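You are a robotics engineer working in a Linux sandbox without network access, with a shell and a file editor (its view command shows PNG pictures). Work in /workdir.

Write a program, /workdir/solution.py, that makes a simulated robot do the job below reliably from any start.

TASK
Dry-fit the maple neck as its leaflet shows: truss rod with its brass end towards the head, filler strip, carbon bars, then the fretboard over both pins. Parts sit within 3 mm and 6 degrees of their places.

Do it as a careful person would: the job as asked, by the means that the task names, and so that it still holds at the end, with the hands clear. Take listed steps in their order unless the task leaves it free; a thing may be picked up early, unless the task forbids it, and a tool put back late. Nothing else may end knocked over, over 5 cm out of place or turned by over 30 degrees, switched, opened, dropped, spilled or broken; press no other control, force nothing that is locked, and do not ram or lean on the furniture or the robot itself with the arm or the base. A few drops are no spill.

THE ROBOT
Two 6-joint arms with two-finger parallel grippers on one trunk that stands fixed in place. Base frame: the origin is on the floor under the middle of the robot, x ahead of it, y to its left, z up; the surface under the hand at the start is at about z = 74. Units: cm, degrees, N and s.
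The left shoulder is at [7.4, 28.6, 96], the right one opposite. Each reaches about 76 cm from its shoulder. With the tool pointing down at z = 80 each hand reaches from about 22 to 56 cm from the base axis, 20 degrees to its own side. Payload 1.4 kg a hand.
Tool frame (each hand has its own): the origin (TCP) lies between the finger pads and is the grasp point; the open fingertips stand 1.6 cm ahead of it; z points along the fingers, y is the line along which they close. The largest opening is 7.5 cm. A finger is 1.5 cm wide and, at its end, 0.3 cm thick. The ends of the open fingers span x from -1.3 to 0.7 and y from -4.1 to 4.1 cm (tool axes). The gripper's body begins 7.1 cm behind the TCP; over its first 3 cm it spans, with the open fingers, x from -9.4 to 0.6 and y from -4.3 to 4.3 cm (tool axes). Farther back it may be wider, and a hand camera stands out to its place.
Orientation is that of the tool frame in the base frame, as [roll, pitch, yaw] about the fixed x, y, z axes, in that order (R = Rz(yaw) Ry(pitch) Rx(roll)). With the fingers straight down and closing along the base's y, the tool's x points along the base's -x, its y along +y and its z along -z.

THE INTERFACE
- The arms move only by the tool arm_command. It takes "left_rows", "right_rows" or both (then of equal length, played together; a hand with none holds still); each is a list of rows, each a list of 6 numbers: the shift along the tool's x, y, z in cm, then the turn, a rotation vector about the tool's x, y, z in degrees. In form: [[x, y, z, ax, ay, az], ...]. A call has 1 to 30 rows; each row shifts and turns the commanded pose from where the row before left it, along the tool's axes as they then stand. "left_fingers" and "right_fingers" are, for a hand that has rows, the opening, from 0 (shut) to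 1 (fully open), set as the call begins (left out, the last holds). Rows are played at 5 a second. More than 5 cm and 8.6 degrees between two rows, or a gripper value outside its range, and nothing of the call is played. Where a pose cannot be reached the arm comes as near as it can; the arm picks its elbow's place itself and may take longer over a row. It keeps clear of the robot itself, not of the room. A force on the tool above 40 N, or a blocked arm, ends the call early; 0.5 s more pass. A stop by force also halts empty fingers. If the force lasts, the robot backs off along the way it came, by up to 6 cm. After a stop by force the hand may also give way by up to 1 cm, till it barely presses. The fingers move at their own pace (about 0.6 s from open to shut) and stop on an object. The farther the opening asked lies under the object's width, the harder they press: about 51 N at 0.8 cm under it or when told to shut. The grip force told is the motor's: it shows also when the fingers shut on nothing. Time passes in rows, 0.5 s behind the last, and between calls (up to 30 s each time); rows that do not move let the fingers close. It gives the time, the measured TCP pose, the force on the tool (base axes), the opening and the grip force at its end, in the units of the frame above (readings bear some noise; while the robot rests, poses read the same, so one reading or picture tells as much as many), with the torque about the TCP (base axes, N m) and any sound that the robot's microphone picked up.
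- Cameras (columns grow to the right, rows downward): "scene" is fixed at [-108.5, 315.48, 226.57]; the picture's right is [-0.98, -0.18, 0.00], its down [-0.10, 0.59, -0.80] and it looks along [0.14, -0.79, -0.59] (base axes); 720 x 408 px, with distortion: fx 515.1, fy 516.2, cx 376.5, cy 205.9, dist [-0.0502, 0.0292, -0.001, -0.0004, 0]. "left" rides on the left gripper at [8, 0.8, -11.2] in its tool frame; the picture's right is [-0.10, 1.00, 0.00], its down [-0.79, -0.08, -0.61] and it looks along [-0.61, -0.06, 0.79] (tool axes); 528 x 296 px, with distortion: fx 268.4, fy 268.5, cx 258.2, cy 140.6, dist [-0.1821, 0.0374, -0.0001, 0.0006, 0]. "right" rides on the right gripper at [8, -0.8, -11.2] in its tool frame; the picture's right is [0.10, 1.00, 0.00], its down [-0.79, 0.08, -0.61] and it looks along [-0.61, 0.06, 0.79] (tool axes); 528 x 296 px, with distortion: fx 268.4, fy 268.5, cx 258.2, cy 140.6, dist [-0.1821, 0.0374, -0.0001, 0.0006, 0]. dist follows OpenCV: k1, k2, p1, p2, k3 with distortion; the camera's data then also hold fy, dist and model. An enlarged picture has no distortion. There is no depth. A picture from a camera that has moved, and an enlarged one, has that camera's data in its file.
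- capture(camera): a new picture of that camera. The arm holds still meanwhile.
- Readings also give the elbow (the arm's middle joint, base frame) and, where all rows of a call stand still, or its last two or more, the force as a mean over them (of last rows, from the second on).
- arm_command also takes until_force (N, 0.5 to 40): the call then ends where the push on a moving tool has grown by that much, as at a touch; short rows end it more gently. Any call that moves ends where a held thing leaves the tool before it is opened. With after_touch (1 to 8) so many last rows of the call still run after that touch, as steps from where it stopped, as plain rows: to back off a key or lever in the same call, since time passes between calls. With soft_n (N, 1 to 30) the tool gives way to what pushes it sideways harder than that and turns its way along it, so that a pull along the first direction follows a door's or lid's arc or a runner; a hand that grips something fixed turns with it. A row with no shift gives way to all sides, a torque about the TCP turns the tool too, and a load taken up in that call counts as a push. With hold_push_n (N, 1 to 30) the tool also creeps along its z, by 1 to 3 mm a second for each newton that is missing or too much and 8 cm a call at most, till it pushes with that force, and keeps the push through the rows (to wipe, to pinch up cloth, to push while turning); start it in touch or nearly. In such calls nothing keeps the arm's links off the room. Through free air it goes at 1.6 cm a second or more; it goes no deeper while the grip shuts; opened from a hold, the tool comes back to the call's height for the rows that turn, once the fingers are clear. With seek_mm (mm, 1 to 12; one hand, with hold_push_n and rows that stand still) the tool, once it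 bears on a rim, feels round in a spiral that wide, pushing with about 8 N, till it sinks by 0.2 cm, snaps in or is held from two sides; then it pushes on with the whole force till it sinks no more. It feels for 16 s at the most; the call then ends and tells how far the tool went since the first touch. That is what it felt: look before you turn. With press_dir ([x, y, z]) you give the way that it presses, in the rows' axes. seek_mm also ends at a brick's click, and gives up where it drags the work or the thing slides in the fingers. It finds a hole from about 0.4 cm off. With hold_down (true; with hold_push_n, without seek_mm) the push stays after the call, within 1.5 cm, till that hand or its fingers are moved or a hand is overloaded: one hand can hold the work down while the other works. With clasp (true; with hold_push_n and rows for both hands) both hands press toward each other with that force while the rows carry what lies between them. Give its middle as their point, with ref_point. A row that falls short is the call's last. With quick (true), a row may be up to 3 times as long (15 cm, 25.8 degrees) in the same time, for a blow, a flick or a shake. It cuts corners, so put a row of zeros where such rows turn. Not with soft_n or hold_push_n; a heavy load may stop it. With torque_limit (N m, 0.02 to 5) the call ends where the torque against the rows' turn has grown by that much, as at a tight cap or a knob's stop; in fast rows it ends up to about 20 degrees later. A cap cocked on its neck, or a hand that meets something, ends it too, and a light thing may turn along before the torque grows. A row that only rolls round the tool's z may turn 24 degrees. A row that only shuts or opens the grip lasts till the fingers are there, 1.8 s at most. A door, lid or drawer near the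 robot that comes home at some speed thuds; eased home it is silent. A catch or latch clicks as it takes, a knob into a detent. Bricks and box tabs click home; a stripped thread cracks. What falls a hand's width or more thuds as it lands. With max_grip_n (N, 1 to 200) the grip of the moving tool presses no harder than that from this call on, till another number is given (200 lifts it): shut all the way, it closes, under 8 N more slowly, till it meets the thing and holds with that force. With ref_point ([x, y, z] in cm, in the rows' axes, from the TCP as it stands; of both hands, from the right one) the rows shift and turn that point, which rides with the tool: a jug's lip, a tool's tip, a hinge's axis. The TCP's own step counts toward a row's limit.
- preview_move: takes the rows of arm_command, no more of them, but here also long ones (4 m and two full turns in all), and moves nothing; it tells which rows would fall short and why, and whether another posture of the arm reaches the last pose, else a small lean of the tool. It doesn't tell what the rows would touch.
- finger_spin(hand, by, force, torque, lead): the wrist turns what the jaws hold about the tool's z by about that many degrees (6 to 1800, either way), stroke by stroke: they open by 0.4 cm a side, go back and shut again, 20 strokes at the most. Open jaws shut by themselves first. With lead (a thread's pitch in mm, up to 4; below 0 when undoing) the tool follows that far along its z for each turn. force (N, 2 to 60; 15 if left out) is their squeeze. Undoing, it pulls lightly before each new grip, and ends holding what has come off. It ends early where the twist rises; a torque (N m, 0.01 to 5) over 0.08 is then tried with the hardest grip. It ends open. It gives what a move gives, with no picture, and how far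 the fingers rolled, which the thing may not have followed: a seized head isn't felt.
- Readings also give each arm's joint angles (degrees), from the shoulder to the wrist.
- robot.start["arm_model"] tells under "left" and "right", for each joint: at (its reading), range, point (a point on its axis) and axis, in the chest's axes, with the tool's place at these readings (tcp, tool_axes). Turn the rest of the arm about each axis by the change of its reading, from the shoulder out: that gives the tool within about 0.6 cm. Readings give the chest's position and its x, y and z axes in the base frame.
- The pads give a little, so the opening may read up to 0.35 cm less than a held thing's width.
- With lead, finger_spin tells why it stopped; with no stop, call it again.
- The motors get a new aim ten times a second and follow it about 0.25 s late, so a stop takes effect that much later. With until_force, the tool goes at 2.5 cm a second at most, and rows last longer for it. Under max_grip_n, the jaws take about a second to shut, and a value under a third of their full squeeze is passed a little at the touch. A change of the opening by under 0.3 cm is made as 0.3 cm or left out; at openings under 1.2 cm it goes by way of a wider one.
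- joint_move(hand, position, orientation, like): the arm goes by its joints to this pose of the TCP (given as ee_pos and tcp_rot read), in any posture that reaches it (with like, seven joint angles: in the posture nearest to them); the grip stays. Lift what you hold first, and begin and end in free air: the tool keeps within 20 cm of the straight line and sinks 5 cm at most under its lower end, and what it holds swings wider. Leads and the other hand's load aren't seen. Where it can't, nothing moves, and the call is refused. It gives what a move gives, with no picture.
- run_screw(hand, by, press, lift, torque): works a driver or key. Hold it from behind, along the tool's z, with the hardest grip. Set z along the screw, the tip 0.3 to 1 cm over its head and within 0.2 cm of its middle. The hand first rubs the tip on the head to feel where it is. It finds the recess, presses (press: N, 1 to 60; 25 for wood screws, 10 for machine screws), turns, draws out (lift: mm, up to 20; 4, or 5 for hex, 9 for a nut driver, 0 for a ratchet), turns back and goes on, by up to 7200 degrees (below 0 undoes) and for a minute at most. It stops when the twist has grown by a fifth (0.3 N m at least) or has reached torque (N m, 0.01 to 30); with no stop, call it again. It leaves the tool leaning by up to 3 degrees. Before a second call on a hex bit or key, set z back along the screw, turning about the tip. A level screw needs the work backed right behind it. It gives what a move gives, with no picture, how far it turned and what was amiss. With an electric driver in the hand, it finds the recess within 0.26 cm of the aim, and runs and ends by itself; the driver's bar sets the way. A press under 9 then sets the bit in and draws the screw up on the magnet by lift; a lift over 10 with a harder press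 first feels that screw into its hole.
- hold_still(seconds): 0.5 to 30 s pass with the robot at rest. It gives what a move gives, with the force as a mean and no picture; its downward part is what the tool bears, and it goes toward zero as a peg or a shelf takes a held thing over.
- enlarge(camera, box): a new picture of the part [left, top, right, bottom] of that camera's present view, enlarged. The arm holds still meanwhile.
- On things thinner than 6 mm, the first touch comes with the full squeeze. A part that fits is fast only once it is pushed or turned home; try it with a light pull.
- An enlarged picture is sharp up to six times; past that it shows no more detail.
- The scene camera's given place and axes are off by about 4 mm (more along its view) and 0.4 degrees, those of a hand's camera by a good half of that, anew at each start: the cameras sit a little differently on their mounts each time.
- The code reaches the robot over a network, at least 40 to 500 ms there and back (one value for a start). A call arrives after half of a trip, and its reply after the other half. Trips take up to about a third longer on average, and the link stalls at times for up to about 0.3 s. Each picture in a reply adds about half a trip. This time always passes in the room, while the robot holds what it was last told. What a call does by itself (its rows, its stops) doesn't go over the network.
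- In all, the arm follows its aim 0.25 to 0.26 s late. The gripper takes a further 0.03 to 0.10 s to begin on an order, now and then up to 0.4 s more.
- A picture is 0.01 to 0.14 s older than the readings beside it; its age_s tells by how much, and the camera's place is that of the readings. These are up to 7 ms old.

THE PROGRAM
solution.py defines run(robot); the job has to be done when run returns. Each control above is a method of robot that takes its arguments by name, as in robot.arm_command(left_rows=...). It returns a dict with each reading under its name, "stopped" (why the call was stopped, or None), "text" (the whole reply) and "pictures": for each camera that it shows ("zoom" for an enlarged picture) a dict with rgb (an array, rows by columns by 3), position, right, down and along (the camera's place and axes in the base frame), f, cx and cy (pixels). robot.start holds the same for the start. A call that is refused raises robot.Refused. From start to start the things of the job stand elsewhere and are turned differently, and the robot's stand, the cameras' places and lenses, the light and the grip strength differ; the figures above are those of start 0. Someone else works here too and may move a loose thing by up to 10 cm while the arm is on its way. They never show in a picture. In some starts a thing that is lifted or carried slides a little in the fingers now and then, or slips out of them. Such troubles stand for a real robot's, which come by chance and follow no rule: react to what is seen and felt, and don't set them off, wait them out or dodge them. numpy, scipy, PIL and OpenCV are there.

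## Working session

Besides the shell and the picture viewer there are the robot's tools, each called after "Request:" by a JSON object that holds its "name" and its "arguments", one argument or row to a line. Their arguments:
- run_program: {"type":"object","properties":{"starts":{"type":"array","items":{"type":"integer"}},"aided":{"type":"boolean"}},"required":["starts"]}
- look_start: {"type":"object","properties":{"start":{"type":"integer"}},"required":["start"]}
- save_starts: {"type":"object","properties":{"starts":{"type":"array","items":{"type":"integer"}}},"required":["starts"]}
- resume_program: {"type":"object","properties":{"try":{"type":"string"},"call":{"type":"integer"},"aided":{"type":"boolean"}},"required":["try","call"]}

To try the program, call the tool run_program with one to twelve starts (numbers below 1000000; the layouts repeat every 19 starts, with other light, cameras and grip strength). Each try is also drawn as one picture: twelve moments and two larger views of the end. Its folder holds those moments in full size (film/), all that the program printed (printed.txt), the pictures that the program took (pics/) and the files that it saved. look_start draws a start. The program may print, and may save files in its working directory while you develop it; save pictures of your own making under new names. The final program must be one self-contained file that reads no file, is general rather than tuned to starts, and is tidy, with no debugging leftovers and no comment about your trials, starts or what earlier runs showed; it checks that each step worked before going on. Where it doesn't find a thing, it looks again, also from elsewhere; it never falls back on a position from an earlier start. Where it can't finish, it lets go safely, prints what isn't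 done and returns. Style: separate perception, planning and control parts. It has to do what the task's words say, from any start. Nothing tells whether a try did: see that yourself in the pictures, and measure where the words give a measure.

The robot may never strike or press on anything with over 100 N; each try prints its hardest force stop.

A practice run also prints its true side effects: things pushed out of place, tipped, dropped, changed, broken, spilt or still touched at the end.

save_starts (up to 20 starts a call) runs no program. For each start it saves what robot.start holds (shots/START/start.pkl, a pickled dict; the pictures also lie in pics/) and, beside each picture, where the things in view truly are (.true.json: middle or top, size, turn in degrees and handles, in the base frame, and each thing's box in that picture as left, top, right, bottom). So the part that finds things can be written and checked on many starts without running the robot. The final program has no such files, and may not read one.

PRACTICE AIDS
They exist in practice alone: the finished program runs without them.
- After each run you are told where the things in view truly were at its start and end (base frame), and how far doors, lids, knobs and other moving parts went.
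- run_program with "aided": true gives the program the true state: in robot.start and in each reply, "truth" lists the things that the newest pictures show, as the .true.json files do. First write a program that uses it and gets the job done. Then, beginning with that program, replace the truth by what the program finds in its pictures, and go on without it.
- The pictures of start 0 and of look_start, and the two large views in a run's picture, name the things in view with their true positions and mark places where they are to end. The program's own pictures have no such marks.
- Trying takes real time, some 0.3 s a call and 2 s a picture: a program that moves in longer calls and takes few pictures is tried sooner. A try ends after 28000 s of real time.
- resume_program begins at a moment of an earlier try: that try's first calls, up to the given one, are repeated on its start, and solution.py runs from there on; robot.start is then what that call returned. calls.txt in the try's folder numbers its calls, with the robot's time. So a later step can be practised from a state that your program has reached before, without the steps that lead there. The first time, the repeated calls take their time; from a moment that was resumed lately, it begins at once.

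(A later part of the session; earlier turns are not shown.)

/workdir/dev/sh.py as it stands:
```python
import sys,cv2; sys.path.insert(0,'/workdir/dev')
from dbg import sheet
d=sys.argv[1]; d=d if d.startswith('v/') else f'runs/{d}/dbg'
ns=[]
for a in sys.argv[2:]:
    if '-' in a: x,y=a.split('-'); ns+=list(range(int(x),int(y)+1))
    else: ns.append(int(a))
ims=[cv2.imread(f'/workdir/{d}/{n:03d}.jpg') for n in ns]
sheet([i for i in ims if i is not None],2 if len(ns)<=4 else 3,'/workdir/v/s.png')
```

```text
[382.4] first_pin WW [ 0.08 -0.08  0.55  0.08 -0.04  0.75  0.08 -0.01  0.95]
[393.2] first_pin WW [ 0.05 -0.04  0.13  0.05 -0.01  0.58  0.04  0.02  1.03]
[401.9] second_pin WW [ 0.05 -0.04  0.13  0.05 -0.02  0.2   0.06 -0.01  0.27]
[414.1] left True [ 0.06 -0.06  0.11  0.06 -0.01  0.06  0.06  0.04  0.01]
real 617 sim 420.1 at 03:26:50

start 22: the program ran to its end; ended at 712 s after 723 calls; force stops 0; side effects: core bar is still touched; picture: runs/019_start22/film.png
truly, at the start (base frame, cm): truss rod middle [34.9, -8.9, 75.7], turned -95.0 degrees; mahogany filler strip middle [29.0, -8.3, 75.5], turned -95.0 degrees; carbon bar middle [32.0, -8.7, 75.7], turned -95.0 degrees; carbon bar middle [37.8, -10.1, 75.7], turned -95.0 degrees; slotted fretboard middle [59.4, -8.1, 75.5], turned -90.0 degrees; strip rest middle [33.5, -8.4, 74.7], turned -95.0 degrees; tuner bushing middle [31.5, 30.5, 75.6], turned -5.0 degrees; tuner bushing middle [31.5, 33.7, 75.6], turned -22.0 degrees; fretboard rest middle [59.4, -8.1, 74.6], turned -90.0 degrees; tuner bushing middle [31.5, 36.9, 75.6], turned -39.0 degrees; bushing block middle [31.5, 38.5, 74.8], turned -90.0 degrees; tuner bushing middle [31.5, 40.1, 75.6], turned -56.0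 degrees; slotted bone nut middle [36.8, 38.5, 74.5], turned -86.0 degrees
truly, at the end (base frame, cm): truss rod middle [49.0, -6.1, 76.3], turned -90.0 degrees; mahogany filler strip middle [49.0, -4.9, 77.1], turned -90.0 degrees; carbon bar middle [50.4, -5.7, 81.2], turned -90.0 degrees; carbon bar middle [50.4, -4.9, 76.9], turned -90.0 degrees; slotted fretboard middle [59.4, -8.1, 75.5], turned -90.0 degrees; fretboard rest middle [59.4, -8.1, 74.6], turned -90.0 degrees; strip rest middle [33.0, -8.5, 74.7], turned -95.0 degrees; bushing block middle [31.5, 38.5, 74.8], turned -90.0 degrees; neck leaflet middle [76.6, -11.2, 87.3], turned -91.0 degrees; gold tuner middle [33.6, 53.5, 76.0], turned -90.0 degrees; gold tuner middle [33.6, 59.4, 76.0], turned -95.0 degrees; gold tuner middle [33.7, 64.8, 76.0], turned -78.0 degrees; gold tuner middle [33.6, 70.8, 76.0], turned -87.0 degrees
 0.19  0.    0.27  0.25 -0.07]
[607.4] enter sW [ 0.43 -0.01 -0.04  0.43 -0.09  0.12  0.43 -0.16  0.29]
[609.7] withdraw sW [ 0.87 -0.92  2.56  0.87 -0.84  2.71  0.87 -0.77  2.86]
[609.7] TROUBLE the first carbon bar did not go into its channel
[618.2] hover sW [ 1.1  -1.12  0.92  1.1  -1.15  1.07  1.1  -1.18  1.22]
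[621.4] hover sW [ 1.43 -1.22  0.55  1.42 -1.28  0.9   1.42 -1.35  1.25]
[624.6] hover sW [ 1.36 -1.28  0.54  1.36 -1.18  0.94  1.35 -1.08  1.33]
[627.7] hover sW [ 1.02 -0.98  1.53  1.02 -1.03  1.62  1.02 -1.07  1.71]
[629.8] enter/settle sW [ 0.84 -0.12 -0.03  0.83 -0.19  0.16  0.83 -0.27  0.36]
[631.7] enter/settle sW [ 0.58 -0.36 -0.03  0.58 -0.14  0.04  0.58  0.08  0.12]
[633.6] enter/settle sW [0.63 0.1  0.01 0.63 0.08 0.04 0.63 0.06 0.07]
[641.3] enter sW [ 0.21  0.06 -0.04  0.2   0.06  0.17  0.2   0.06  0.38]
[643.9] withdraw sW [ 0.14 -0.03  4.49  0.14  0.13  4.17  0.13  0.29  3.84]
[647.6] hover sW [ 1.15 -1.1   1.03  1.15 -1.06  1.23  1.15 -1.02  1.44]
[650.7] hover sW [ 1.23 -1.21  0.79  1.22 -1.19  1.12  1.22 -1.17  1.45]
[653.8] hover sW [ 1.22 -1.23  0.39  1.22 -1.17  0.76  1.21 -1.11  1.13]
[657.1] hover sW [ 1.11 -1.09  0.51  1.1  -1.14  0.82  1.1  -1.2   1.13]
[659.0] enter/settle sW [ 0.76 -0.03  0.35  0.76 -0.07  0.54  0.76 -0.11  0.74]
[667.5] enter sW [ 0.62 -0.22 -0.19  0.62 -0.05 -0.04  0.62  0.12  0.11]
[669.8] withdraw sW [ 0.9  -0.83  2.54  0.9  -0.49  2.6   0.89 -0.14  2.66]
[672.5] hover sW [ 1.43 -1.32  0.69  1.43 -1.23  0.99  1.43 -1.15  1.3 ]
[675.6] hover sW [ 1.46 -1.52  0.84  1.46 -1.51  1.1   1.45 -1.49  1.37]
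[678.7] hover sW [ 1.49 -1.71  0.95  1.48 -1.78  1.31  1.48 -1.85  1.67]
[681.9] hover sn [ 2.59 -2.04  0.08  2.59 -1.89  0.07  2.59 -1.74  0.07]
[685.5] enter/settle sn [-0.06  0.01 -0.09 -0.06 -0.05 -0.02 -0.06 -0.1   0.06]
[688.2] enter/settle sn [ 0.25 -0.17  0.16  0.25 -0.08  0.05  0.25  0.01 -0.05]
[690.5] enter/settle sW [ 0.27 -0.04  0.91  0.26 -0.03  0.43  0.25 -0.02 -0.05]
[693.4] enter/settle sW [ 0.56  0.24  0.55  0.56  0.09  0.62  0.56 -0.07  0.69]
[703.4] enter sW [ 0.51  0.3  -0.13  0.51  0.25  0.01  0.51  0.21  0.14]
[705.9] withdraw sW [0.72 0.13 3.23 0.72 0.16 3.28 0.72 0.19 3.32]
[705.9] TROUBLE the first carbon bar did not go into its channel
[710.6] TROUBLE the right arm has no free way
[711.8] TROUBLE the right arm has no free way
[711.8] EXC Trouble('the first carbon bar could not be fitted') [('main', 67), ('job', 4), ('run', 1898), ('fit', 1893)]
real 1185 sim 711.8 at 03:36:19

start 23: the program ran to its end; ended at 572 s after 362 calls; force stops 0; side effects: none; picture: runs/019_start23/film.png
truly, at the start (base frame, cm): truss rod middle [39.5, -3.1, 75.7], turned -40.0 degrees; mahogany filler strip middle [35.6, -7.7, 75.5], turned -40.0 degrees; carbon bar middle [37.6, -5.5, 75.7], turned -40.0 degrees; carbon bar middle [42.0, -1.4, 75.7], turned -40.0 degrees; slotted fretboard middle [46.4, 25.9, 75.5], turned -48.0 degrees; strip rest middle [38.2, -4.1, 74.7], turned -40.0 degrees; fretboard rest middle [46.4, 25.9, 74.6], turned -48.0 degrees; neck leaflet middle [61.3, 33.3, 87.3], turned -44.0 degrees
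truly, at the end (base frame, cm): slotted fretboard middle [38.2, 17.0, 77.7], turned -45.0 degrees; fretboard rest middle [46.4, 25.8, 74.6], turned -48.0 degrees; strip rest middle [38.2, -4.1, 74.7], turned -40.0 degrees; neck leaflet middle [61.3, 33.3, 87.3], turned -44.0 degrees; bushing block middle [-5.0, 35.4, 74.8], turned -45.0 degrees
ink sW [-0.05 -0.07 -0.26 -0.05  0.01 -0.11 -0.05  0.1   0.03]
[242.1] sink ss [-0.16 -0.1  -0.19 -0.16 -0.   -0.28 -0.16  0.1  -0.37]
[255.0] flush [True, True]
[263.5] first carbon bar left [36.73 -5.56 76.17] grip [-0.08 -0.    1.23] [ 0. -5.  0.]
[296.9] first carbon bar in hand 0.39 [ 0.07 -0.01 -0.13] [-0.3   0.18 -0.07]
[310.5] hover sW [-0.53  0.14  0.33 -0.52  0.13  0.85 -0.52  0.13  1.37]
[313.2] enter/settle sW [-0.39 -0.24  0.32 -0.38 -0.22  0.83 -0.38 -0.2   1.33]
[316.2] enter/settle sW [-0.58  0.19  0.23 -0.57  0.23  0.82 -0.56  0.28  1.41]
[319.2] enter/settle sW [-0.46 -0.3   0.14 -0.45 -0.29  0.61 -0.45 -0.27  1.08]
[322.0] enter/settle sW [-0.54 -0.06  0.15 -0.53 -0.07  0.61 -0.52 -0.08  1.07]
[332.7] enter sW [-0.46  0.08 -0.45 -0.45  0.09  0.08 -0.44  0.11  0.62]
[335.7] sink sW [ 0.07  0.09 -0.5   0.07 -0.01 -0.16  0.07 -0.11  0.19]
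[338.6] sink ss [ 0.11  0.1  -0.67  0.11  0.01 -0.37  0.11 -0.07 -0.08]
[341.1] sink ss [ 0.08  0.08 -0.65  0.08  0.01 -0.38  0.09 -0.07 -0.11]
[355.1] flush [True, True]
[363.8] second carbon bar left [41.18 -1.42 76.16] grip [-0.08 -0.    1.23] [ 0. -5.  0.]
[392.5] second carbon bar in hand 0.39 [ 0.03 -0.01 -0.06] [-0.7  -0.08  0.1 ]
[405.1] hover sW [-0.58 -0.    0.55 -0.57 -0.01  0.96 -0.57 -0.03  1.37]
[415.0] enter ss [-0.63 -0.01 -0.88 -0.62  0.02 -0.24 -0.6   0.05  0.4 ]
[418.0] sink ss [ 0.02 -0.01 -0.59  0.02 -0.01 -0.34  0.02 -0.01 -0.1 ]
[420.8] sink ss [ 0.13 -0.09 -0.62  0.13 -0.02 -0.41  0.13  0.05 -0.2 ]
[432.6] flush [True, True]
[443.3] fretboard left [45.25 25.85 75.83] grip [-0.9  -0.    1.08] [0. 0. 0.]
[475.3] fretboard in hand 5.2 [ 0.01 -0.   -0.05] [-0.13 -0.24 -0.06]
[496.0] hover WW [-0.25 -0.01  1.02 -0.25  0.03  1.3  -0.24  0.07  1.57]
[508.0] first_pin WW [-0.26 -0.    0.65 -0.26  0.03  0.68 -0.25  0.06  0.7 ]
[520.5] first_pin WW [-0.23 -0.02  0.68 -0.23  0.02  0.68 -0.23  0.07  0.68]
[530.6] first_pin WW [ 0.02 -0.03  0.08  0.02 -0.02  0.17  0.03 -0.01  0.26]
[533.4] second_pin/settle WW [ 0.03 -0.04  0.1   0.04 -0.02  0.18  0.04 -0.01  0.27]
[536.1] second_pin/settle WW [ 0.03 -0.02  0.08  0.03 -0.03  0.18  0.03 -0.03  0.29]
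[538.6] second_pin/settle WW [ 0.04 -0.05  0.1   0.04 -0.04  0.19  0.04 -0.03  0.27]
[541.2] second_pin/settle WW [ 0.04 -0.04  0.1   0.04 -0.03  0.18  0.04 -0.01  0.27]
[550.3] second_pin WW [ 0.03  0.02  0.11  0.03  0.    0.16  0.03 -0.01  0.21]
[563.8] left True [ 0.    0.06  0.05 -0.   -0.01  0.08 -0.01 -0.08  0.1 ]
real 765 sim 572.1 at 03:30:06

start 24: the program ran to its end; ended at 865 s after 719 calls; force stops 0; side effects: none; picture: runs/019_start24/film.png
truly, at the start (base frame, cm): truss rod middle [40.7, -17.2, 75.7], turned -83.0 degrees; mahogany filler strip middle [34.7, -17.8, 75.5], turned -83.0 degrees; carbon bar middle [37.7, -17.6, 75.7], turned -83.0 degrees; carbon bar middle [43.8, -17.6, 75.7], turned -83.0 degrees; slotted fretboard middle [65.0, -15.0, 75.5], turned -91.0 degrees; strip rest middle [39.2, -17.0, 74.7], turned -83.0 degrees; tuner bushing middle [36.5, 25.5, 75.6], turned -5.0 degrees; tuner bushing middle [36.5, 28.7, 75.6], turned -22.0 degrees; tuner bushing middle [36.5, 31.9, 75.6], turned -39.0 degrees; bushing block middle [36.5, 33.5, 74.8], turned -90.0 degrees; tuner bushing middle [36.5, 35.1, 75.6], turned -56.0 degrees; slotted bone nut middle [41.8, 33.5, 74.5], turned -86.0 degrees; tuner bushing middle [36.5, 38.3, 75.6], turned -73.0 degrees
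truly, at the end (base frame, cm): slotted fretboard middle [54.0, -10.0, 77.7], turned -90.0 degrees; tuner bushing middle [36.5, 25.5, 75.6], turned -5.0 degrees; bushing block middle [36.5, 33.5, 74.8], turned -90.0 degrees; strip rest middle [38.0, -17.1, 74.7], turned -83.0 degrees; slotted bone nut middle [41.8, 33.5, 74.5], turned -86.0 degrees; gold tuner middle [38.6, 48.5, 76.0], turned -90.0 degrees; gold tuner middle [38.6, 54.4, 76.0], turned -95.0 degrees; gold tuner middle [38.6, 59.8, 76.0], turned -78.0 degrees
ter ss [ 0.48 -0.04 -0.89  0.46 -0.02  0.1   0.43  0.01  1.08]
[567.0] sink ss [-0.15 -0.05 -0.75 -0.18 -0.01  0.19 -0.2   0.04  1.13]
[569.2] sink sW [-0.12 -0.06 -0.19 -0.12 -0.06 -0.27 -0.12 -0.07 -0.36]
[581.7] flush [True, True]
[588.4] second carbon bar right [ 37.87 -17.64  76.15] grip [ 0.18 -0.    1.22] [0. 5. 0.]
[623.5] second carbon bar in hand 0.4 [ 0.26  0.   -0.2 ] [ 0.2   0.13 -0.19]
[639.8] hover sW [0.33 0.18 0.85 0.33 0.2  1.14 0.32 0.23 1.43]
[641.7] enter/settle sW [ 0.5  -0.13  0.01  0.49 -0.2   0.64  0.48 -0.27  1.27]
[643.8] enter/settle sW [ 0.62 -0.17  0.03  0.61 -0.14  0.61  0.6  -0.11  1.19]
[645.5] enter/settle sW [ 0.62  0.12  0.35  0.62  0.05  0.66  0.62 -0.03  0.97]
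[647.5] enter/settle sW [ 0.35 -0.04  0.35  0.35  0.01  0.64  0.34  0.05  0.94]
[655.6] enter ss [ 0.56 -0.01 -0.64  0.53 -0.06  0.38  0.5  -0.1   1.4 ]
[657.9] sink ss [-0.09  0.02 -0.59 -0.11 -0.02  0.14 -0.12 -0.07  0.87]
[660.0] sink ss [-0.12  0.04 -0.65 -0.12  0.04 -0.47 -0.12  0.03 -0.29]
[672.5] flush [True, True]
[682.8] swing right [ 65.87 -15.2   75.79] [ 4.88 10.97 -1.59] [ 64.74 -15.12  75.79]
[702.8] swung 1.9556981002869693 [0.06 0.17 0.02] [0.09 0.02 0.94]
[705.2] swung 0.31737214917622847 [0.04 0.04 0.02] [0.11 0.02 0.47]
[708.5] fretboard right [ 64.77 -15.16  75.81] grip [-0.3  -0.16  0.46] [10.65 44.61  1.09]
[726.3] TROUBLE the right arm was held back
[731.1] fretboard right [ 64.7  -15.09  75.81] grip [-0.29 -0.13  0.46] [ 9.48 44.88  3.93]
[745.7] fretboard in hand 5.2 [-0.    0.01 -0.15] [-0.54 -0.18 -0.13]
[760.3] set_down/hover WW [ 2.41 -0.62  0.77  2.4  -0.8   1.05  2.38 -0.98  1.34]
[764.0] set_down/hover WW [ 2.19 -0.62  0.99  2.19 -0.67  1.24  2.18 -0.72  1.48]
[767.7] set_down/hover WW [ 2.2  -0.47  1.35  2.19 -0.53  1.51  2.19 -0.6   1.67]
[769.8] set_down WW [ 2.24 -0.5   0.24  2.24 -0.49  0.43  2.24 -0.49  0.62]
[781.0] left True [ 2.22 -0.51  0.11  2.23 -0.47  0.38  2.23 -0.44  0.66]
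[781.0] fretboard right [ 54.54 -12.36  78.34] grip [-0.52 -0.    1.15] [ 0. 15.  0.]
[807.4] fretboard in hand 5.2 [ 0.27  0.01 -0.12] [-0.31 -0.13 -0.05]
[823.0] hover WW [ 0.31 -0.    0.69  0.31 -0.03  1.04  0.3  -0.06  1.4 ]
[826.7] hover WW [ 0.28  0.    0.93  0.27 -0.    1.17  0.27 -0.01  1.4 ]
[837.2] first_pin WW [-0.06 -0.06  0.15 -0.07 -0.05  0.86 -0.08 -0.04  1.56]
[845.2] second_pin WW [0.02 0.01 0.13 0.02 0.01 0.15 0.02 0.01 0.17]
[858.5] left True [ 0.02  0.    0.12  0.02 -0.    0.08  0.02 -0.01  0.03]
real 1244 sim 865.0 at 03:38:06

start 25: the program ran to its end; ended at 148 s after 66 calls; force stops 0; side effects: none; picture: runs/019_start25/film.png
truly, at the start (base frame, cm): truss rod middle [41.4, 0.8, 75.7], turned -40.0 degrees; mahogany filler strip middle [37.6, -3.8, 75.5], turned -40.0 degrees; carbon bar middle [39.6, -1.5, 75.7], turned -40.0 degrees; carbon bar middle [44.0, 2.6, 75.7], turned -40.0 degrees; slotted fretboard middle [53.3, 23.5, 75.5], turned -45.0 degrees; strip rest middle [40.2, -0.1, 74.7], turned -40.0 degrees; fretboard rest middle [53.3, 23.5, 74.6], turned -45.0 degrees; neck leaflet middle [61.7, 38.8, 87.3], turned -46.0 degrees; bushing block middle [2.1, 35.4, 74.8], turned -45.0 degrees
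truly, at the end (base frame, cm): truss rod middle [41.4, 0.8, 75.7], turned -40.0 degrees; mahogany filler strip middle [37.6, -3.8, 75.5], turned -40.0 degrees; carbon bar middle [39.6, -1.5, 75.7], turned -40.0 degrees; carbon bar middle [44.0, 2.6, 75.7], turned -40.0 degrees; slotted fretboard middle [53.3, 23.5, 75.5], turned -45.0 degrees; strip rest middle [40.2, -0.1, 74.7], turned -40.0 degrees; fretboard rest middle [53.3, 23.5, 74.6], turned -45.0 degrees; bushing block middle [2.1, 35.4, 74.8], turned -45.0 degrees; neck leaflet middle [61.7, 38.8, 87.3], turned -46.0 degrees
[ 22.5] truss rod left [41.24 -0.41 76.14] grip [-0.08 -0.    1.23] [ 0. -5.  0.]
[ 37.9] TROUBLE the truss rod lies the other way round
[ 37.9] truss rod right [39.71  1.21 76.13] grip [-0.05  0.    1.18] [0. 0. 0.]
[ 54.9] TROUBLE the truss rod lies the other way round
[ 54.9] truss rod left [41.4  -0.35 76.14] grip [-0.08 -0.    1.23] [ 0. -5.  0.]
[ 68.5] TROUBLE the truss rod lies the other way round
[ 68.5] truss rod right [39.82  1.22 76.14] grip [-0.05  0.    1.18] [0. 0. 0.]
[ 85.3] TROUBLE the truss rod lies the other way round
[ 85.3] truss rod left [41.45 -0.3  76.15] grip [-0.08 -0.    1.23] [ 0. -5.  0.]
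[ 99.1] TROUBLE the truss rod lies the other way round
[ 99.1] truss rod right [39.88  1.18 76.16] grip [-0.05  0.    1.18] [0. 0. 0.]
[116.0] TROUBLE the truss rod lies the other way round
[116.0] truss rod left [41.5  -0.3  76.16] grip [-0.08 -0.    1.23] [ 0. -5.  0.]
[129.7] TROUBLE the truss rod lies the other way round
[129.7] truss rod right [39.9   1.2  76.16] grip [-0.05  0.    1.18] [0. 0. 0.]
[146.4] TROUBLE the truss rod lies the other way round
[146.4] EXC Trouble('the truss rod could not be fitted') [('main', 67), ('job', 4), ('run', 1898), ('fit', 1893)]
real 159 sim 146.4 at 03:20:02

start 26: the program ran to its end; ended at 818 s after 518 calls; force stops 0; side effects: core bar is still touched; picture: runs/019_start26/film.png
truly, at the start (base frame, cm): truss rod middle [40.5, 3.9, 75.7], turned -51.0 degrees; mahogany filler strip middle [35.9, 0.1, 75.5], turned -51.0 degrees; carbon bar middle [38.3, 2.0, 75.7], turned -51.0 degrees; carbon bar middle [43.4, 5.2, 75.7], turned -51.0 degrees; slotted fretboard middle [56.4, 21.9, 75.5], turned -45.0 degrees; strip rest middle [39.2, 3.2, 74.7], turned -51.0 degrees; fretboard rest middle [56.4, 21.9, 74.6], turned -45.0 degrees; neck leaflet middle [63.7, 39.3, 87.3], turned -44.0 degrees; bushing block middle [2.1, 35.4, 74.8], turned -45.0 degrees
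truly, at the end (base frame, cm): mahogany filler strip middle [45.2, 17.1, 77.1], turned -45.0 degrees; carbon bar middle [46.2, 17.9, 76.9], turned -45.0 degrees; carbon bar middle [46.2, 18.2, 83.9], turned -45.0 degrees; slotted fretboard middle [56.4, 21.9, 75.5], turned -45.0 degrees; fretboard rest middle [56.4, 21.9, 74.6], turned -45.0 degrees; strip rest middle [39.1, 3.2, 74.7], turned -51.0 degrees; neck leaflet middle [63.7, 39.3, 87.3], turned -44.0 degrees
 sW [-0.21  0.05 -0.07 -0.21  0.1   0.26 -0.2   0.15  0.6 ]
[642.3] withdraw sW [-0.2  -0.16  2.05 -0.19  0.11  2.5  -0.19  0.38  2.94]
[646.1] hover sW [-0.49 -0.03  0.82 -0.49  0.07  1.12 -0.48  0.17  1.42]
[648.7] enter/settle sW [-0.64  0.03  0.06 -0.64 -0.08  0.52 -0.63 -0.19  0.99]
[660.0] enter sW [-0.45  0.09 -0.07 -0.45  0.1   0.29 -0.44  0.11  0.65]
[663.7] withdraw sW [-0.61  0.16  2.04 -0.61  0.25  2.53 -0.6   0.34  3.01]
[667.3] hover sW [-0.49  0.08  0.71 -0.48  0.08  1.07 -0.48  0.08  1.43]
[679.2] enter sW [-0.3   0.07 -0.07 -0.3   0.07  0.2  -0.29  0.06  0.47]
[682.8] withdraw sW [-0.4   0.1   2.   -0.4   0.17  2.32 -0.4   0.23  2.64]
[682.8] TROUBLE the first carbon bar did not go into its channel
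[694.0] hover sW [-0.68  0.11  0.24 -0.68  0.02  0.72 -0.67 -0.06  1.2 ]
[703.7] enter sW [-0.28 -0.32 -0.01 -0.27 -0.13  0.36 -0.27  0.05  0.74]
[707.3] withdraw sW [-0.14 -0.55  2.2  -0.13 -0.23  2.67 -0.13  0.09  3.13]
[711.2] hover sW [-0.5  -0.05  0.45 -0.49 -0.03  0.84 -0.49 -0.02  1.23]
[722.5] enter sW [-0.52  0.04 -0.06 -0.51  0.08  0.35 -0.51  0.12  0.75]
[726.1] withdraw sW [-0.34  0.18  2.52 -0.34  0.31  2.85 -0.33  0.43  3.17]
[729.8] hover sW [-0.25  0.04  0.96 -0.25  0.11  1.2  -0.25  0.18  1.43]
[732.6] enter/settle sW [-0.72 -0.1   0.14 -0.71 -0.14  0.73 -0.7  -0.18  1.31]
[744.6] enter sW [-0.23  0.17 -0.08 -0.23  0.17  0.1  -0.23  0.17  0.28]
[748.2] withdraw sW [-0.19  0.28  2.3  -0.19  0.34  2.48 -0.19  0.41  2.65]
[748.2] TROUBLE the first carbon bar did not go into its channel
[759.5] hover sW [-0.39 -0.    0.75 -0.39  0.05  1.04 -0.39  0.09  1.34]
[769.2] enter sW [-0.3   0.15 -0.07 -0.29  0.27  0.3  -0.29  0.39  0.67]
[772.9] withdraw sW [-0.29  0.32  1.94 -0.28  0.47  2.47 -0.27  0.62  3.01]
[776.8] hover sW [-0.49 -0.09  0.38 -0.49 -0.11  0.77 -0.48 -0.13  1.15]
[788.1] enter sW [-0.47  0.15 -0.07 -0.47  0.2   0.3  -0.47  0.26  0.67]
[791.6] withdraw sW [-0.57  0.29  2.12 -0.56  0.42  2.61 -0.55  0.55  3.11]
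[795.4] hover sW [-0.45  0.03  1.03 -0.44  0.08  1.28 -0.44  0.13  1.52]
[798.3] enter/settle sW [-0.63  0.04  0.05 -0.63 -0.05  0.51 -0.62 -0.14  0.97]
[810.2] enter sW [-0.18  0.02 -0.06 -0.18  0.04  0.12 -0.18  0.07  0.31]
[813.8] withdraw sW [-0.1  -0.07  2.14 -0.09  0.08  2.39 -0.09  0.24  2.65]
[813.8] TROUBLE the first carbon bar did not go into its channel
[817.4] EXC Trouble('the first carbon bar could not be fitted') [('main', 67), ('job', 4), ('run', 1898), ('fit', 1893)]
real 1160 sim 817.4 at 03:35:53

start 27: the program ran to its end; ended at 571 s after 508 calls; force stops 0; side effects: none; picture: runs/019_start27/film.png
truly, at the start (base frame, cm): truss rod middle [41.7, -13.0, 75.7], turned -93.0 degrees; mahogany filler strip middle [35.7, -12.6, 75.5], turned -93.0 degrees; carbon bar middle [38.7, -12.9, 75.7], turned -93.0 degrees; carbon bar middle [44.7, -14.0, 75.7], turned -93.0 degrees; slotted fretboard middle [65.1, -10.8, 75.5], turned -88.0 degrees; strip rest middle [40.2, -12.5, 74.7], turned -93.0 degrees; tuner bushing middle [36.5, 35.5, 75.6], turned -5.0 degrees; tuner bushing middle [36.5, 38.7, 75.6], turned -22.0 degrees; tuner bushing middle [36.5, 41.9, 75.6], turned -39.0 degrees
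truly, at the end (base frame, cm): truss rod middle [54.0, -1.1, 76.3], turned -90.0 degrees; mahogany filler strip middle [54.0, 0.1, 77.1], turned -90.0 degrees; carbon bar middle [38.2, -12.9, 75.7], turned -92.0 degrees; carbon bar middle [44.2, -14.0, 75.7], turned -92.0 degrees; slotted fretboard middle [65.1, -10.8, 75.5], turned -88.0 degrees; strip rest middle [39.7, -12.6, 74.7], turned -92.0 degrees; fretboard rest middle [65.1, -10.8, 74.6], turned -88.0 degrees; neck leaflet middle [82.0, -5.0, 87.3], turned -91.0 degrees; bushing block middle [36.5, 43.5, 74.8], turned -90.0 degrees
] hover sW [ 0.68 -0.18  0.81  0.67 -0.24  1.11  0.67 -0.29  1.42]
[427.2] enter/settle sW [ 0.66 -0.13 -0.11  0.65 -0.1   0.53  0.64 -0.07  1.17]
[429.3] enter/settle sW [ 0.53 -0.02  0.17  0.53 -0.09  0.39  0.53 -0.16  0.61]
[437.3] enter sW [ 0.49 -0.2  -0.11  0.48 -0.04  0.12  0.48  0.11  0.34]
[439.8] withdraw sW [ 0.8  -0.49  4.23  0.8  -0.18  4.16  0.8   0.13  4.1 ]
[442.6] hover sW [ 0.9  -0.63  0.97  0.9  -0.54  1.26  0.9  -0.45  1.55]
[446.3] hover sW [ 0.75 -0.28  1.12  0.75 -0.36  1.36  0.75 -0.44  1.61]
[450.0] hover sW [ 0.84 -0.28  1.4   0.84 -0.3   1.57  0.84 -0.31  1.73]
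[453.7] hover sW [ 0.85 -0.25  1.2   0.85 -0.27  1.4   0.85 -0.28  1.6 ]
[455.6] enter/settle sW [ 0.69 -0.31 -0.06  0.68 -0.36  0.4   0.68 -0.41  0.87]
[457.7] enter/settle sW [ 0.45 -0.04 -0.02  0.44 -0.01 -0.22  0.44  0.02 -0.42]
[459.4] enter/settle sW [ 0.56 -0.09  0.29  0.55 -0.05 -0.11  0.55 -0.01 -0.5 ]
[461.4] enter/settle sW [0.45 0.28 0.42 0.45 0.19 0.23 0.45 0.11 0.05]
[470.3] enter sW [ 0.48 -0.47 -0.06  0.48 -0.47  0.02  0.48 -0.47  0.11]
[472.8] withdraw sW [ 0.86 -1.    2.6   0.86 -0.93  2.65  0.86 -0.85  2.7 ]
[475.6] hover sW [ 0.92 -0.62  1.05  0.92 -0.61  1.23  0.92 -0.6   1.41]
[479.1] hover sW [ 1.11 -0.87  0.58  1.1  -0.9   0.89  1.1  -0.92  1.2 ]
[482.8] hover sW [ 1.18 -0.86  0.59  1.18 -0.84  0.96  1.18 -0.82  1.32]
[486.4] hover sW [ 1.1  -1.    0.77  1.09 -1.    1.06  1.09 -1.    1.35]
[488.7] enter/settle sW [ 0.83 -0.18 -0.05  0.82 -0.3   0.49  0.81 -0.42  1.04]
[490.8] enter/settle sW [0.22 0.16 0.73 0.22 0.33 0.86 0.22 0.51 0.98]
[493.1] enter/settle sW [ 0.61 -0.25 -0.06  0.61 -0.36  0.18  0.61 -0.46  0.43]
[495.2] enter/settle sW [0.4  0.38 1.39 0.39 0.43 1.03 0.39 0.48 0.68]
[504.5] enter ss [ 0.64  0.04 -0.49  0.63 -0.01 -0.08  0.63 -0.05  0.33]
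[506.4] sink ss [ 0.1   0.05 -0.55  0.1   0.02 -0.22  0.1  -0.01  0.11]
[508.3] sink ss [-0.22  0.07 -0.43 -0.22 -0.05 -0.22 -0.22 -0.17 -0.01]
[510.4] sink sW [ 0.1   0.07 -0.28  0.09  0.03 -0.15  0.09 -0.02 -0.02]
[512.3] sink ss [ 0.08  0.17 -0.34  0.08  0.01 -0.21  0.08 -0.15 -0.08]
[514.4] sink sW [ 0.01  0.17 -0.19  0.01  0.03 -0.2   0.01 -0.1  -0.21]
[516.3] TROUBLE the right arm cannot reach far enough
[517.7] TROUBLE the filler strip is out of reach
[547.1] TROUBLE the filler strip was not found
[571.2] TROUBLE the filler strip was not found
[571.2] EXC Trouble('the filler strip could not be fitted') [('main', 67), ('job', 4), ('run', 1898), ('fit', 1893)]
real 903 sim 571.2 at 03:31:58

start 28: the program ran to its end; ended at 521 s after 433 calls; force stops 0; side effects: none; picture: runs/019_start28/film.png
truly, at the start (base frame, cm): truss rod middle [40.9, 3.7, 75.7], turned -87.0 degrees; mahogany filler strip middle [34.9, 3.4, 75.5], turned -87.0 degrees; carbon bar middle [37.9, 3.5, 75.7], turned -87.0 degrees; carbon bar middle [44.0, 3.0, 75.7], turned -87.0 degrees; slotted fretboard middle [64.7, 0.7, 75.5], turned -91.0 degrees; strip rest middle [39.4, 3.9, 74.7], turned -87.0 degrees; tuner bushing middle [36.5, 35.5, 75.6], turned -5.0 degrees; tuner bushing middle [36.5, 38.7, 75.6], turned -22.0 degrees; fretboard rest middle [64.7, 0.7, 74.6], turned -91.0 degrees; tuner bushing middle [36.5, 41.9, 75.6], turned -39.0 degrees; bushing block middle [36.5, 43.5, 74.8], turned -90.0 degrees
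truly, at the end (base frame, cm): slotted fretboard middle [54.0, -0.1, 77.7], turned -90.0 degrees; bushing block middle [36.5, 43.5, 74.8], turned -90.0 degrees; strip rest middle [38.5, 4.0, 74.7], turned -88.0 degrees
4 -0.53 -0.29  0.41 -0.53 -0.22  0.86]
[273.3] hover sW [-0.41  0.14  1.06 -0.41  0.08  1.3  -0.41  0.02  1.54]
[275.2] enter/settle sW [-0.7  -0.44 -0.   -0.68 -0.28  0.88 -0.66 -0.12  1.77]
[277.3] enter/settle sW [-0.43  0.03  0.15 -0.42 -0.02  0.79 -0.41 -0.07  1.44]
[284.3] enter ss [-0.62  0.09 -0.63 -0.58  0.05  0.56 -0.55  0.01  1.75]
[286.4] sink sW [ 0.07  0.04 -0.52  0.09 -0.03  0.27  0.11 -0.1   1.06]
[288.5] sink sW [ 0.09  0.03 -0.52  0.1  -0.01 -0.27  0.1  -0.06 -0.03]
[290.2] sink sW [ 0.09  0.09 -0.56  0.1   0.01 -0.39  0.1  -0.07 -0.22]
[301.5] flush [True, True]
[306.3] swing left [64.53  1.23 75.81] [-0.73 10.62 -1.57] [63.51  1.19 75.81]
[327.8] swung 1.8248775780058466 [-0.26  0.39  0.02] [ 0.2  -0.01 -1.14]
[330.0] swung 0.5655077934112889 [-0.3   0.2   0.01] [ 0.24 -0.   -0.31]
[333.0] fretboard left [63.69  1.51 75.82] grip [-3.59 -0.16  0.45] [ 10.65 -44.61  -1.09]
[357.4] fretboard in hand 5.27 [-0.05 -0.1   0.11] [-0.46  0.36 -1.6 ]
[370.0] set_down/hover WW [ 1.74 -0.83  0.72  1.73 -0.93  1.01  1.72 -1.04  1.3 ]
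[373.7] set_down/hover WW [ 1.97 -0.75  1.26  1.97 -0.81  1.37  1.96 -0.87  1.48]
[377.3] set_down/hover WW [ 2.15 -0.64  1.62  2.16 -0.55  1.65  2.17 -0.47  1.68]
[379.2] set_down WW [ 2.24 -0.4   0.71  2.24 -0.49  0.5   2.23 -0.58  0.28]
[389.8] left True [ 2.26 -0.33  0.69  2.25 -0.5   0.38  2.24 -0.68  0.07]
[389.8] fretboard left [53.52 -1.72 78.35] grip [-1.87 -0.    1.13] [  0. -35.   0.]
[422.3] TROUBLE the fingers did not get to the fretboard
[426.8] fretboard left [53.51 -1.75 78.35] grip [-1.87 -0.    1.13] [  0. -35.   0.]
[457.8] fretboard in hand 5.21 [ 0.    0.01 -0.03] [-0.    0.03  0.14]
[467.6] hover WW [-0.49 -0.19  0.73 -0.49 -0.17  1.08 -0.48 -0.15  1.43]
[469.3] first_pin/settle WW [-0.12 -0.3   0.75 -0.12 -0.3   1.02 -0.11 -0.29  1.29]
[471.2] first_pin/settle WW [-0.09  0.09  0.65 -0.1   0.03  0.71 -0.1  -0.03  0.77]
[473.1] first_pin/settle WW [-0.42 -0.04  0.74 -0.42 -0.01  0.7  -0.41  0.01  0.67]
[475.0] first_pin/settle WW [-0.32 -0.01  0.78 -0.33 -0.05  0.72 -0.33 -0.1   0.65]
[483.9] first_pin WW [-0.21  0.24  0.65 -0.21  0.16  0.67 -0.22  0.09  0.68]
[494.8] first_pin WW [-0.02 -0.07  0.15 -0.02 -0.1   0.41 -0.02 -0.13  0.67]
[496.4] second_pin/settle WW [-0.03 -0.07  0.16 -0.03 -0.06  0.42 -0.03 -0.05  0.68]
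[505.0] second_pin WW [ 0.05 -0.06  0.12  0.06 -0.01  0.16  0.06  0.04  0.2 ]
[515.3] left True [ 0.05 -0.01  0.04  0.05 -0.01  0.06  0.05 -0.01  0.08]
real 729 sim 521.2 at 03:29:35

start 29: the program ran to its end; ended at 502 s after 301 calls; force stops 0; side effects: none; picture: runs/019_start29/film.png
truly, at the start (base frame, cm): truss rod middle [31.8, -23.0, 75.7], turned -95.0 degrees; mahogany filler strip middle [25.8, -22.5, 75.5], turned -95.0 degrees; carbon bar middle [28.8, -22.9, 75.7], turned -95.0 degrees; carbon bar middle [34.7, -24.1, 75.7], turned -95.0 degrees; slotted fretboard middle [56.1, -12.9, 75.5], turned -88.0 degrees; strip rest middle [30.3, -22.6, 74.7], turned -95.0 degrees; tuner bushing middle [26.5, 20.5, 75.6], turned -5.0 degrees; tuner bushing middle [26.5, 23.7, 75.6], turned -22.0 degrees; tuner bushing middle [26.5, 26.9, 75.6], turned -39.0 degrees; fretboard rest middle [56.1, -12.9, 74.6], turned -88.0 degrees; bushing block middle [26.5, 28.5, 74.8], turned -90.0 degrees; slotted bone nut middle [31.8, 28.5, 74.5], turned -86.0 degrees; tuner bushing middle [26.5, 30.1, 75.6], turned -56.0 degrees; tuner bushing middle [26.5, 33.3, 75.6], turned -73.0 degrees
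truly, at the end (base frame, cm): slotted fretboard middle [44.0, -15.0, 77.7], turned -90.0 degrees; bushing block middle [26.5, 28.5, 74.8], turned -90.0 degrees; strip rest middle [29.8, -22.6, 74.7], turned -94.0 degrees; gold tuner middle [28.6, 49.4, 76.0], turned -95.0 degrees; gold tuner middle [28.6, 54.8, 76.0], turned -78.0 degrees; fretboard rest middle [56.1, -12.9, 74.6], turned -88.0 degrees; neck rest middle [54.0, 47.7, 75.0], turned -90.0 degrees; fretted mahogany neck middle [54.0, 48.5, 77.3], turned -90.0 degrees; gold tuner middle [28.6, 60.8, 76.0], turned -87.0 degrees
0.17 0.07 1.18 0.17 0.08 1.45]
[164.3] enter/settle sW [ 0.72 -0.13  0.02  0.68 -0.11  1.13  0.65 -0.09  2.24]
[167.2] enter/settle sW [ 0.44 -0.18  0.17  0.43 -0.16  0.89  0.41 -0.15  1.61]
[169.8] enter/settle sW [ 0.58 -0.04  0.25  0.57 -0.11  0.82  0.56 -0.19  1.39]
[179.4] enter sW [ 0.51  0.04 -0.24  0.5   0.19  0.57  0.48  0.33  1.38]
[182.9] withdraw sW [0.33 0.18 2.43 0.31 0.47 3.26 0.29 0.76 4.09]
[186.9] hover sW [ 0.38  0.11  0.81  0.38  0.05  1.17  0.37 -0.02  1.53]
[190.0] enter/settle sW [ 0.64 -0.08  0.13  0.62 -0.06  1.02  0.6  -0.05  1.91]
[200.9] enter ss [ 0.59 -0.04 -0.46  0.56  0.01  0.7   0.52  0.06  1.87]
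[204.0] sink ss [ 0.   -0.04 -0.4  -0.02 -0.05  0.44 -0.03 -0.07  1.28]
[207.1] sink sW [-0.15 -0.05 -0.2  -0.15 -0.   -0.18 -0.15  0.04 -0.15]
[220.5] flush [True, True]
[228.4] first carbon bar right [ 28.79 -22.6   76.14] grip [-0.05  0.    1.18] [0. 0. 0.]
[262.5] first carbon bar in hand 0.38 [-0.08  0.   -0.03] [-0.75  0.31 -0.1 ]
[282.5] hover sW [0.48 0.24 0.57 0.48 0.22 0.93 0.48 0.2  1.28]
[285.2] enter/settle sW [ 0.47  0.08  0.35  0.46 -0.02  0.97  0.45 -0.12  1.58]
[294.5] enter sW [ 0.58 -0.14 -0.47  0.56 -0.04  0.55  0.53  0.06  1.58]
[297.5] sink ss [-0.14 -0.15 -0.59 -0.16 -0.05  0.14 -0.17  0.04  0.87]
[300.5] sink ss [-0.15 -0.13 -0.82 -0.15 -0.05 -0.52 -0.15  0.02 -0.22]
[313.8] flush [True, True]
[321.8] second carbon bar right [ 34.64 -23.74  76.14] grip [-0.05  0.    1.18] [0. 0. 0.]
[353.0] second carbon bar in hand 0.38 [ 0.09 -0.01 -0.04] [ 0.32 -0.19 -0.03]
[364.5] hover sW [0.52 0.06 0.61 0.52 0.06 0.98 0.51 0.06 1.35]
[372.6] enter ss [ 0.54 -0.18 -0.72  0.52 -0.05  0.1   0.5   0.08  0.93]
[375.6] sink ss [-0.18 -0.1  -0.73 -0.19 -0.06 -0.09 -0.2  -0.02  0.56]
[378.7] sink sW [-0.22 -0.21 -0.41 -0.22 -0.05 -0.45 -0.22  0.12 -0.49]
[391.8] flush [True, True]
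[398.9] fretboard right [ 56.11 -12.15  75.81] grip [-0.52 -0.    1.15] [ 0. 15.  0.]
[434.3] fretboard in hand 5.21 [-0.15  0.01 -0.12] [-0.16  0.22 -0.13]
[453.2] hover WW [ 0.12 -0.01  0.91  0.11 -0.05  1.36  0.1  -0.09  1.8 ]
[456.0] first_pin/settle WW [ 0.36 -0.27  0.74  0.38 -0.06  1.21  0.39  0.15  1.68]
[459.0] first_pin/settle WW [ 0.23  0.06  0.9   0.22 -0.05  1.24  0.21 -0.15  1.59]
[470.3] first_pin WW [ 0.04 -0.06  0.18  0.03  0.04  1.    0.02  0.14  1.81]
[479.3] second_pin WW [ 0.01 -0.03  0.12  0.01 -0.04  0.2   0.01 -0.06  0.28]
[494.4] left True [ 0.04 -0.03  0.1   0.04 -0.03  0.08  0.04 -0.03  0.05]
real 633 sim 501.7 at 03:27:33

start 30: the program ran to its end; ended at 803 s after 730 calls; force stops 0; side effects: core filler is still touched; picture: runs/019_start30/film.png
truly, at the start (base frame, cm): truss rod middle [35.1, 2.3, 75.7], turned -91.0 degrees; mahogany filler strip middle [29.1, 2.4, 75.5], turned -91.0 degrees; carbon bar middle [32.1, 2.3, 75.7], turned -91.0 degrees; carbon bar middle [38.1, 1.4, 75.7], turned -91.0 degrees; slotted fretboard middle [60.6, -7.2, 75.5], turned -88.0 degrees; strip rest middle [33.6, 2.7, 74.7], turned -91.0 degrees; tuner bushing middle [31.5, 35.5, 75.6], turned -5.0 degrees; tuner bushing middle [31.5, 38.7, 75.6], turned -22.0 degrees; fretboard rest middle [60.6, -7.2, 74.6], turned -88.0 degrees; tuner bushing middle [31.5, 41.9, 75.6], turned -39.0 degrees; bushing block middle [31.5, 43.5, 74.8], turned -90.0 degrees; tuner bushing middle [31.5, 45.1, 75.6], turned -56.0 degrees
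truly, at the end (base frame, cm): truss rod middle [49.0, -1.1, 76.3], turned -90.0 degrees; mahogany filler strip middle [48.6, -0.1, 83.8], turned -90.0 degrees; carbon bar middle [31.8, 2.3, 75.7], turned -90.0 degrees; carbon bar middle [37.8, 1.4, 75.7], turned -90.0 degrees; slotted fretboard middle [60.6, -7.2, 75.5], turned -88.0 degrees; fretboard rest middle [60.6, -7.2, 74.6], turned -88.0 degrees; strip rest middle [33.3, 2.6, 74.7], turned -90.0 degrees; neck leaflet middle [78.2, -5.9, 87.3], turned -90.0 degrees
7 0.36 0.17 1.18 0.35 0.29 1.59]
[691.6] enter/settle sW [ 0.33 -0.18  0.36  0.32 -0.37  1.02  0.31 -0.55  1.67]
[693.9] enter/settle sW [ 0.28 -0.11  0.26  0.27 -0.06  0.96  0.25 -0.    1.67]
[704.9] enter sW [ 0.67 -0.03 -0.61  0.64  0.04  0.55  0.6   0.12  1.7 ]
[707.3] sink sW [-0.06  0.03 -0.43 -0.07 -0.03  0.38 -0.09 -0.09  1.19]
[709.7] sink sW [-0.02 -0.01 -0.15 -0.02  0.07  0.   -0.02  0.16  0.15]
[711.8] sink sW [ 0.01  0.06 -0.06  0.01  0.08 -0.    0.01  0.1   0.05]
[714.7] withdraw sW [-0.08  0.23  2.1  -0.08  0.11  2.09 -0.08 -0.01  2.09]
[714.7] TROUBLE the filler strip did not go into its channel
[724.2] hover sW [ 0.27 -0.03  0.49  0.27 -0.05  0.82  0.27 -0.06  1.15]
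[733.0] enter sW [ 0.45 -0.01 -0.46  0.43  0.05  0.45  0.41  0.12  1.36]
[735.1] sink sW [ 0.07 -0.02 -0.41  0.06 -0.09  0.35  0.04 -0.17  1.11]
[737.6] sink sW [ 0.01 -0.03 -0.16  0.01  0.11  0.02  0.01  0.24  0.2 ]
[739.8] sink sW [ 0.03  0.06 -0.16  0.03  0.11  0.01  0.03  0.16  0.19]
[741.7] sink sW [ 0.03  0.06 -0.16  0.03  0.11  0.01  0.02  0.16  0.18]
[744.8] withdraw sW [-0.07 -0.05  2.12 -0.07  0.02  2.29 -0.07  0.09  2.46]
[748.2] hover sW [0.33 0.05 0.63 0.33 0.07 1.03 0.32 0.1  1.43]
[757.7] enter sW [ 0.44 -0.05 -0.39  0.43 -0.11  0.4   0.41 -0.16  1.2 ]
[759.8] sink sW [ 0.01 -0.02 -0.62  0.   -0.05  0.1  -0.01 -0.08  0.82]
[762.4] sink sW [-0.09 -0.08 -0.13 -0.09  0.08 -0.   -0.09  0.24  0.13]
[764.7] sink sW [-0.01  0.05 -0.09 -0.01  0.12 -0.   -0.01  0.2   0.08]
[767.6] withdraw sW [0.03 0.42 2.66 0.03 0.35 2.72 0.03 0.28 2.79]
[770.9] hover sW [0.44 0.01 0.88 0.43 0.06 1.24 0.43 0.11 1.6 ]
[773.4] enter/settle sW [ 0.31 -0.09  0.23  0.3  -0.17  0.99  0.29 -0.25  1.74]
[775.5] enter/settle sW [ 0.28 -0.17  0.12  0.27 -0.14  0.82  0.26 -0.11  1.51]
[777.6] enter/settle sW [ 0.42 -0.1   0.33  0.42 -0.06  0.77  0.41 -0.02  1.2 ]
[788.4] enter sW [ 0.46  0.07 -0.28  0.45  0.09  0.43  0.44  0.11  1.14]
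[790.5] sink sW [-0.    0.03 -0.46 -0.02 -0.01  0.27 -0.03 -0.05  1.  ]
[792.9] sink sW [ 0.13  0.06 -0.12  0.13  0.    0.07  0.13 -0.05  0.26]
[795.0] sink sW [ 0.13  0.06 -0.17  0.13  0.    0.01  0.13 -0.05  0.19]
[797.0] sink sW [ 0.12  0.06 -0.17  0.12  0.    0.01  0.12 -0.05  0.19]
[800.2] withdraw sW [ 0.24 -0.09  1.97  0.24 -0.18  2.12  0.24 -0.26  2.26]
[800.2] TROUBLE the filler strip did not go into its channel
[803.0] EXC Trouble('the filler strip could not be fitted') [('main', 67), ('job', 4), ('run', 1898), ('fit', 1893)]
real 1268 sim 803.0 at 03:38:02
```

```bash
cd /workdir && grep -n "brass\|TROUBLE\|see \|ends\|candid" runs/019_start25/log.txt | head -14; grep -h brass runs/019_*/log.txt | head -30; sed -n 1,40p runs/019_start25/log.txt | grep pic | cut -c1-150
```

```text
15:[ 22.5] candidates [(np.float64(19.2), array([41.5, -0.4]))]
20:[ 22.5] ends [{3}, {3}]
28:[ 37.9] see [3, 2, 3]
29:[ 37.9] brass 1 [0.04 0.19 0.06]
30:[ 37.9] TROUBLE the truss rod lies the other way round
38:[ 54.9] see [3, 2, 3]
39:[ 54.9] brass 1 [0.05 0.05 0.05]
40:[ 54.9] TROUBLE the truss rod lies the other way round
48:[ 68.5] see [3, 2, 3]
49:[ 68.5] brass 1 [0.04 0.18 0.06]
50:[ 68.5] TROUBLE the truss rod lies the other way round
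58:[ 85.3] see [3, 2, 3]
59:[ 85.3] brass 1 [0.04 0.05 0.05]
60:[ 85.3] TROUBLE the truss rod lies the other way round
[ 29.3] brass -1 [0.08 0.08 0.08]
[ 54.2] brass -1 [-0. -0. -0.]
[ 23.1] brass -1 [-0.    0.01  0.01]
[ 25.3] brass -1 [0.03 0.04 0.03]
[ 38.9] brass 1 [0.   0.68 0.01]
[ 24.1] brass -1 [0.03 0.04 0.03]
[ 37.9] brass 1 [0.04 0.19 0.06]
[ 54.9] brass 1 [0.05 0.05 0.05]
[ 68.5] brass 1 [0.04 0.18 0.06]
[ 85.3] brass 1 [0.04 0.05 0.05]
[ 99.1] brass 1 [0.04 0.19 0.06]
[116.0] brass 1 [0.04 0.05 0.05]
[129.7] brass 1 [0.04 0.2  0.06]
[146.4] brass 1 [0.04 0.05 0.05]
[ 40.6] brass 1 [0.03 0.62 0.05]
[ 24.9] brass -1 [-0.04 -0.03 -0.02]
[ 24.4] brass 1 [-0.06  0.51 -0.05]
[ 36.1] brass -1 [0.05 0.07 0.07]
[ 30.2] brass -1 [-0.01 -0.   -0.  ]
   pic 1 l z2.8 fing 74/0.98/0.98
   pic 2 l z1.0 fing 49/0.92/0.92
   pic 3 r z2.8 fing 80/1.00/1.00
   pic 4 r z1.0 fing 46/1.00/1.00 |neck [ 3.82  0.46 -0.29] [-0.06  0.59  0.9 ] |neck [ 1.05  0.96 -1.33] [-2.31  3.24  2.97]
   pic 5 l z1.0 neck 359/0.99 |neck [ 0.92 -0.95  0.38] [-0.5   0.75  0.39]
   pic 6 l z4.5 neck 317/1.00
   pic 7 r z4.6 neck 422/1.00 |neck [ 2.07  1.   -0.41] [-0.43  1.3   1.79] |fing [ 0.23  0.31 -0.36] [-0.13 -0.   -0.11] |fing [-0.38  0.16  0.21] [-
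   pic 8 l z1.0 neck 212/0.94 |neck [ 0.11 -0.19 -0.01] [-0.1  -0.21 -0.03]
   pic 9 r z1.0 neck 344/0.89 rod 122/0.81/0.95 |neck [ 0.04  0.01 -1.24] [-0.5  -0.03  0.33]
   pic 10 l z4.0 rod 134/0.98/1.00 |rod [ 0.11 -0.18 -0.01] [-0.15 -0.07  0.02]
   pic 11 r z3.3 rod 145/0.97/0.99
   pic 12 l z3.4 rod 136/0.96/0.95
   pic 13 r z3.9 rod 112/0.93/0.91
   pic 14 r z1.0 neck 51/0.91 rod 117/0.96/0.99 |neck [-0.18  0.21 -0.07] [-0.76  0.68 -0.25] |rod [-0.16  0.19  0.08] [ 0.1  -0.16  0.03]
   pic 15 l z1.0 neck 193/1.00 rod 54/1.00 |neck [-0.15 -0.03 -0.47] [-0.48  0.48 -0.26] |rod [-0.03 -0.24  0.01] [-0.04  0.06 -0.03]
   pic 16 r z3.1 rod 141/0.82/0.93
   pic 17 l z1.0 neck 14/1.00 rod 106/0.81/0.67 rod 105/0.82/0.68 |neck [-0.02  0.19 -0.01] [0.54 0.08 0.09] |rod [-0.14  0.06 -0.02] [ 0.12  0.16 -0.
   pic 18 r z1.0 neck 203/0.99 rod 50/0.99 |neck [0.04 0.22 0.21] [0.7  0.02 0.05] |rod [ 0.13 -0.14 -0.01] [-0.12 -0.18  0.31]
   pic 19 l z3.0 rod 141/0.73/0.67 rod 140/0.74/0.67
```

```bash
cd /workdir && ls runs/019_start25/pics | head -30 | tr '\n' ' '; python3 dev/sh.py 019_start25 10 11 16 19
```

```text
000_left.json 000_left.png 000_right.json 000_right.png 000_scene.json 000_scene.png 002_zoom.json 002_zoom.png 003_left.json 003_left.png 006_zoom.json 006_zoom.png 007_right.json 007_right.png 010_left.json 010_left.png 011_zoom.json 011_zoom.png 012_zoom.json 012_zoom.png 014_left.json 014_left.png 017_right.json 017_right.png 018_zoom.json 018_zoom.png 019_zoom.json 019_zoom.png 020_zoom.json 020_zoom.png 
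```

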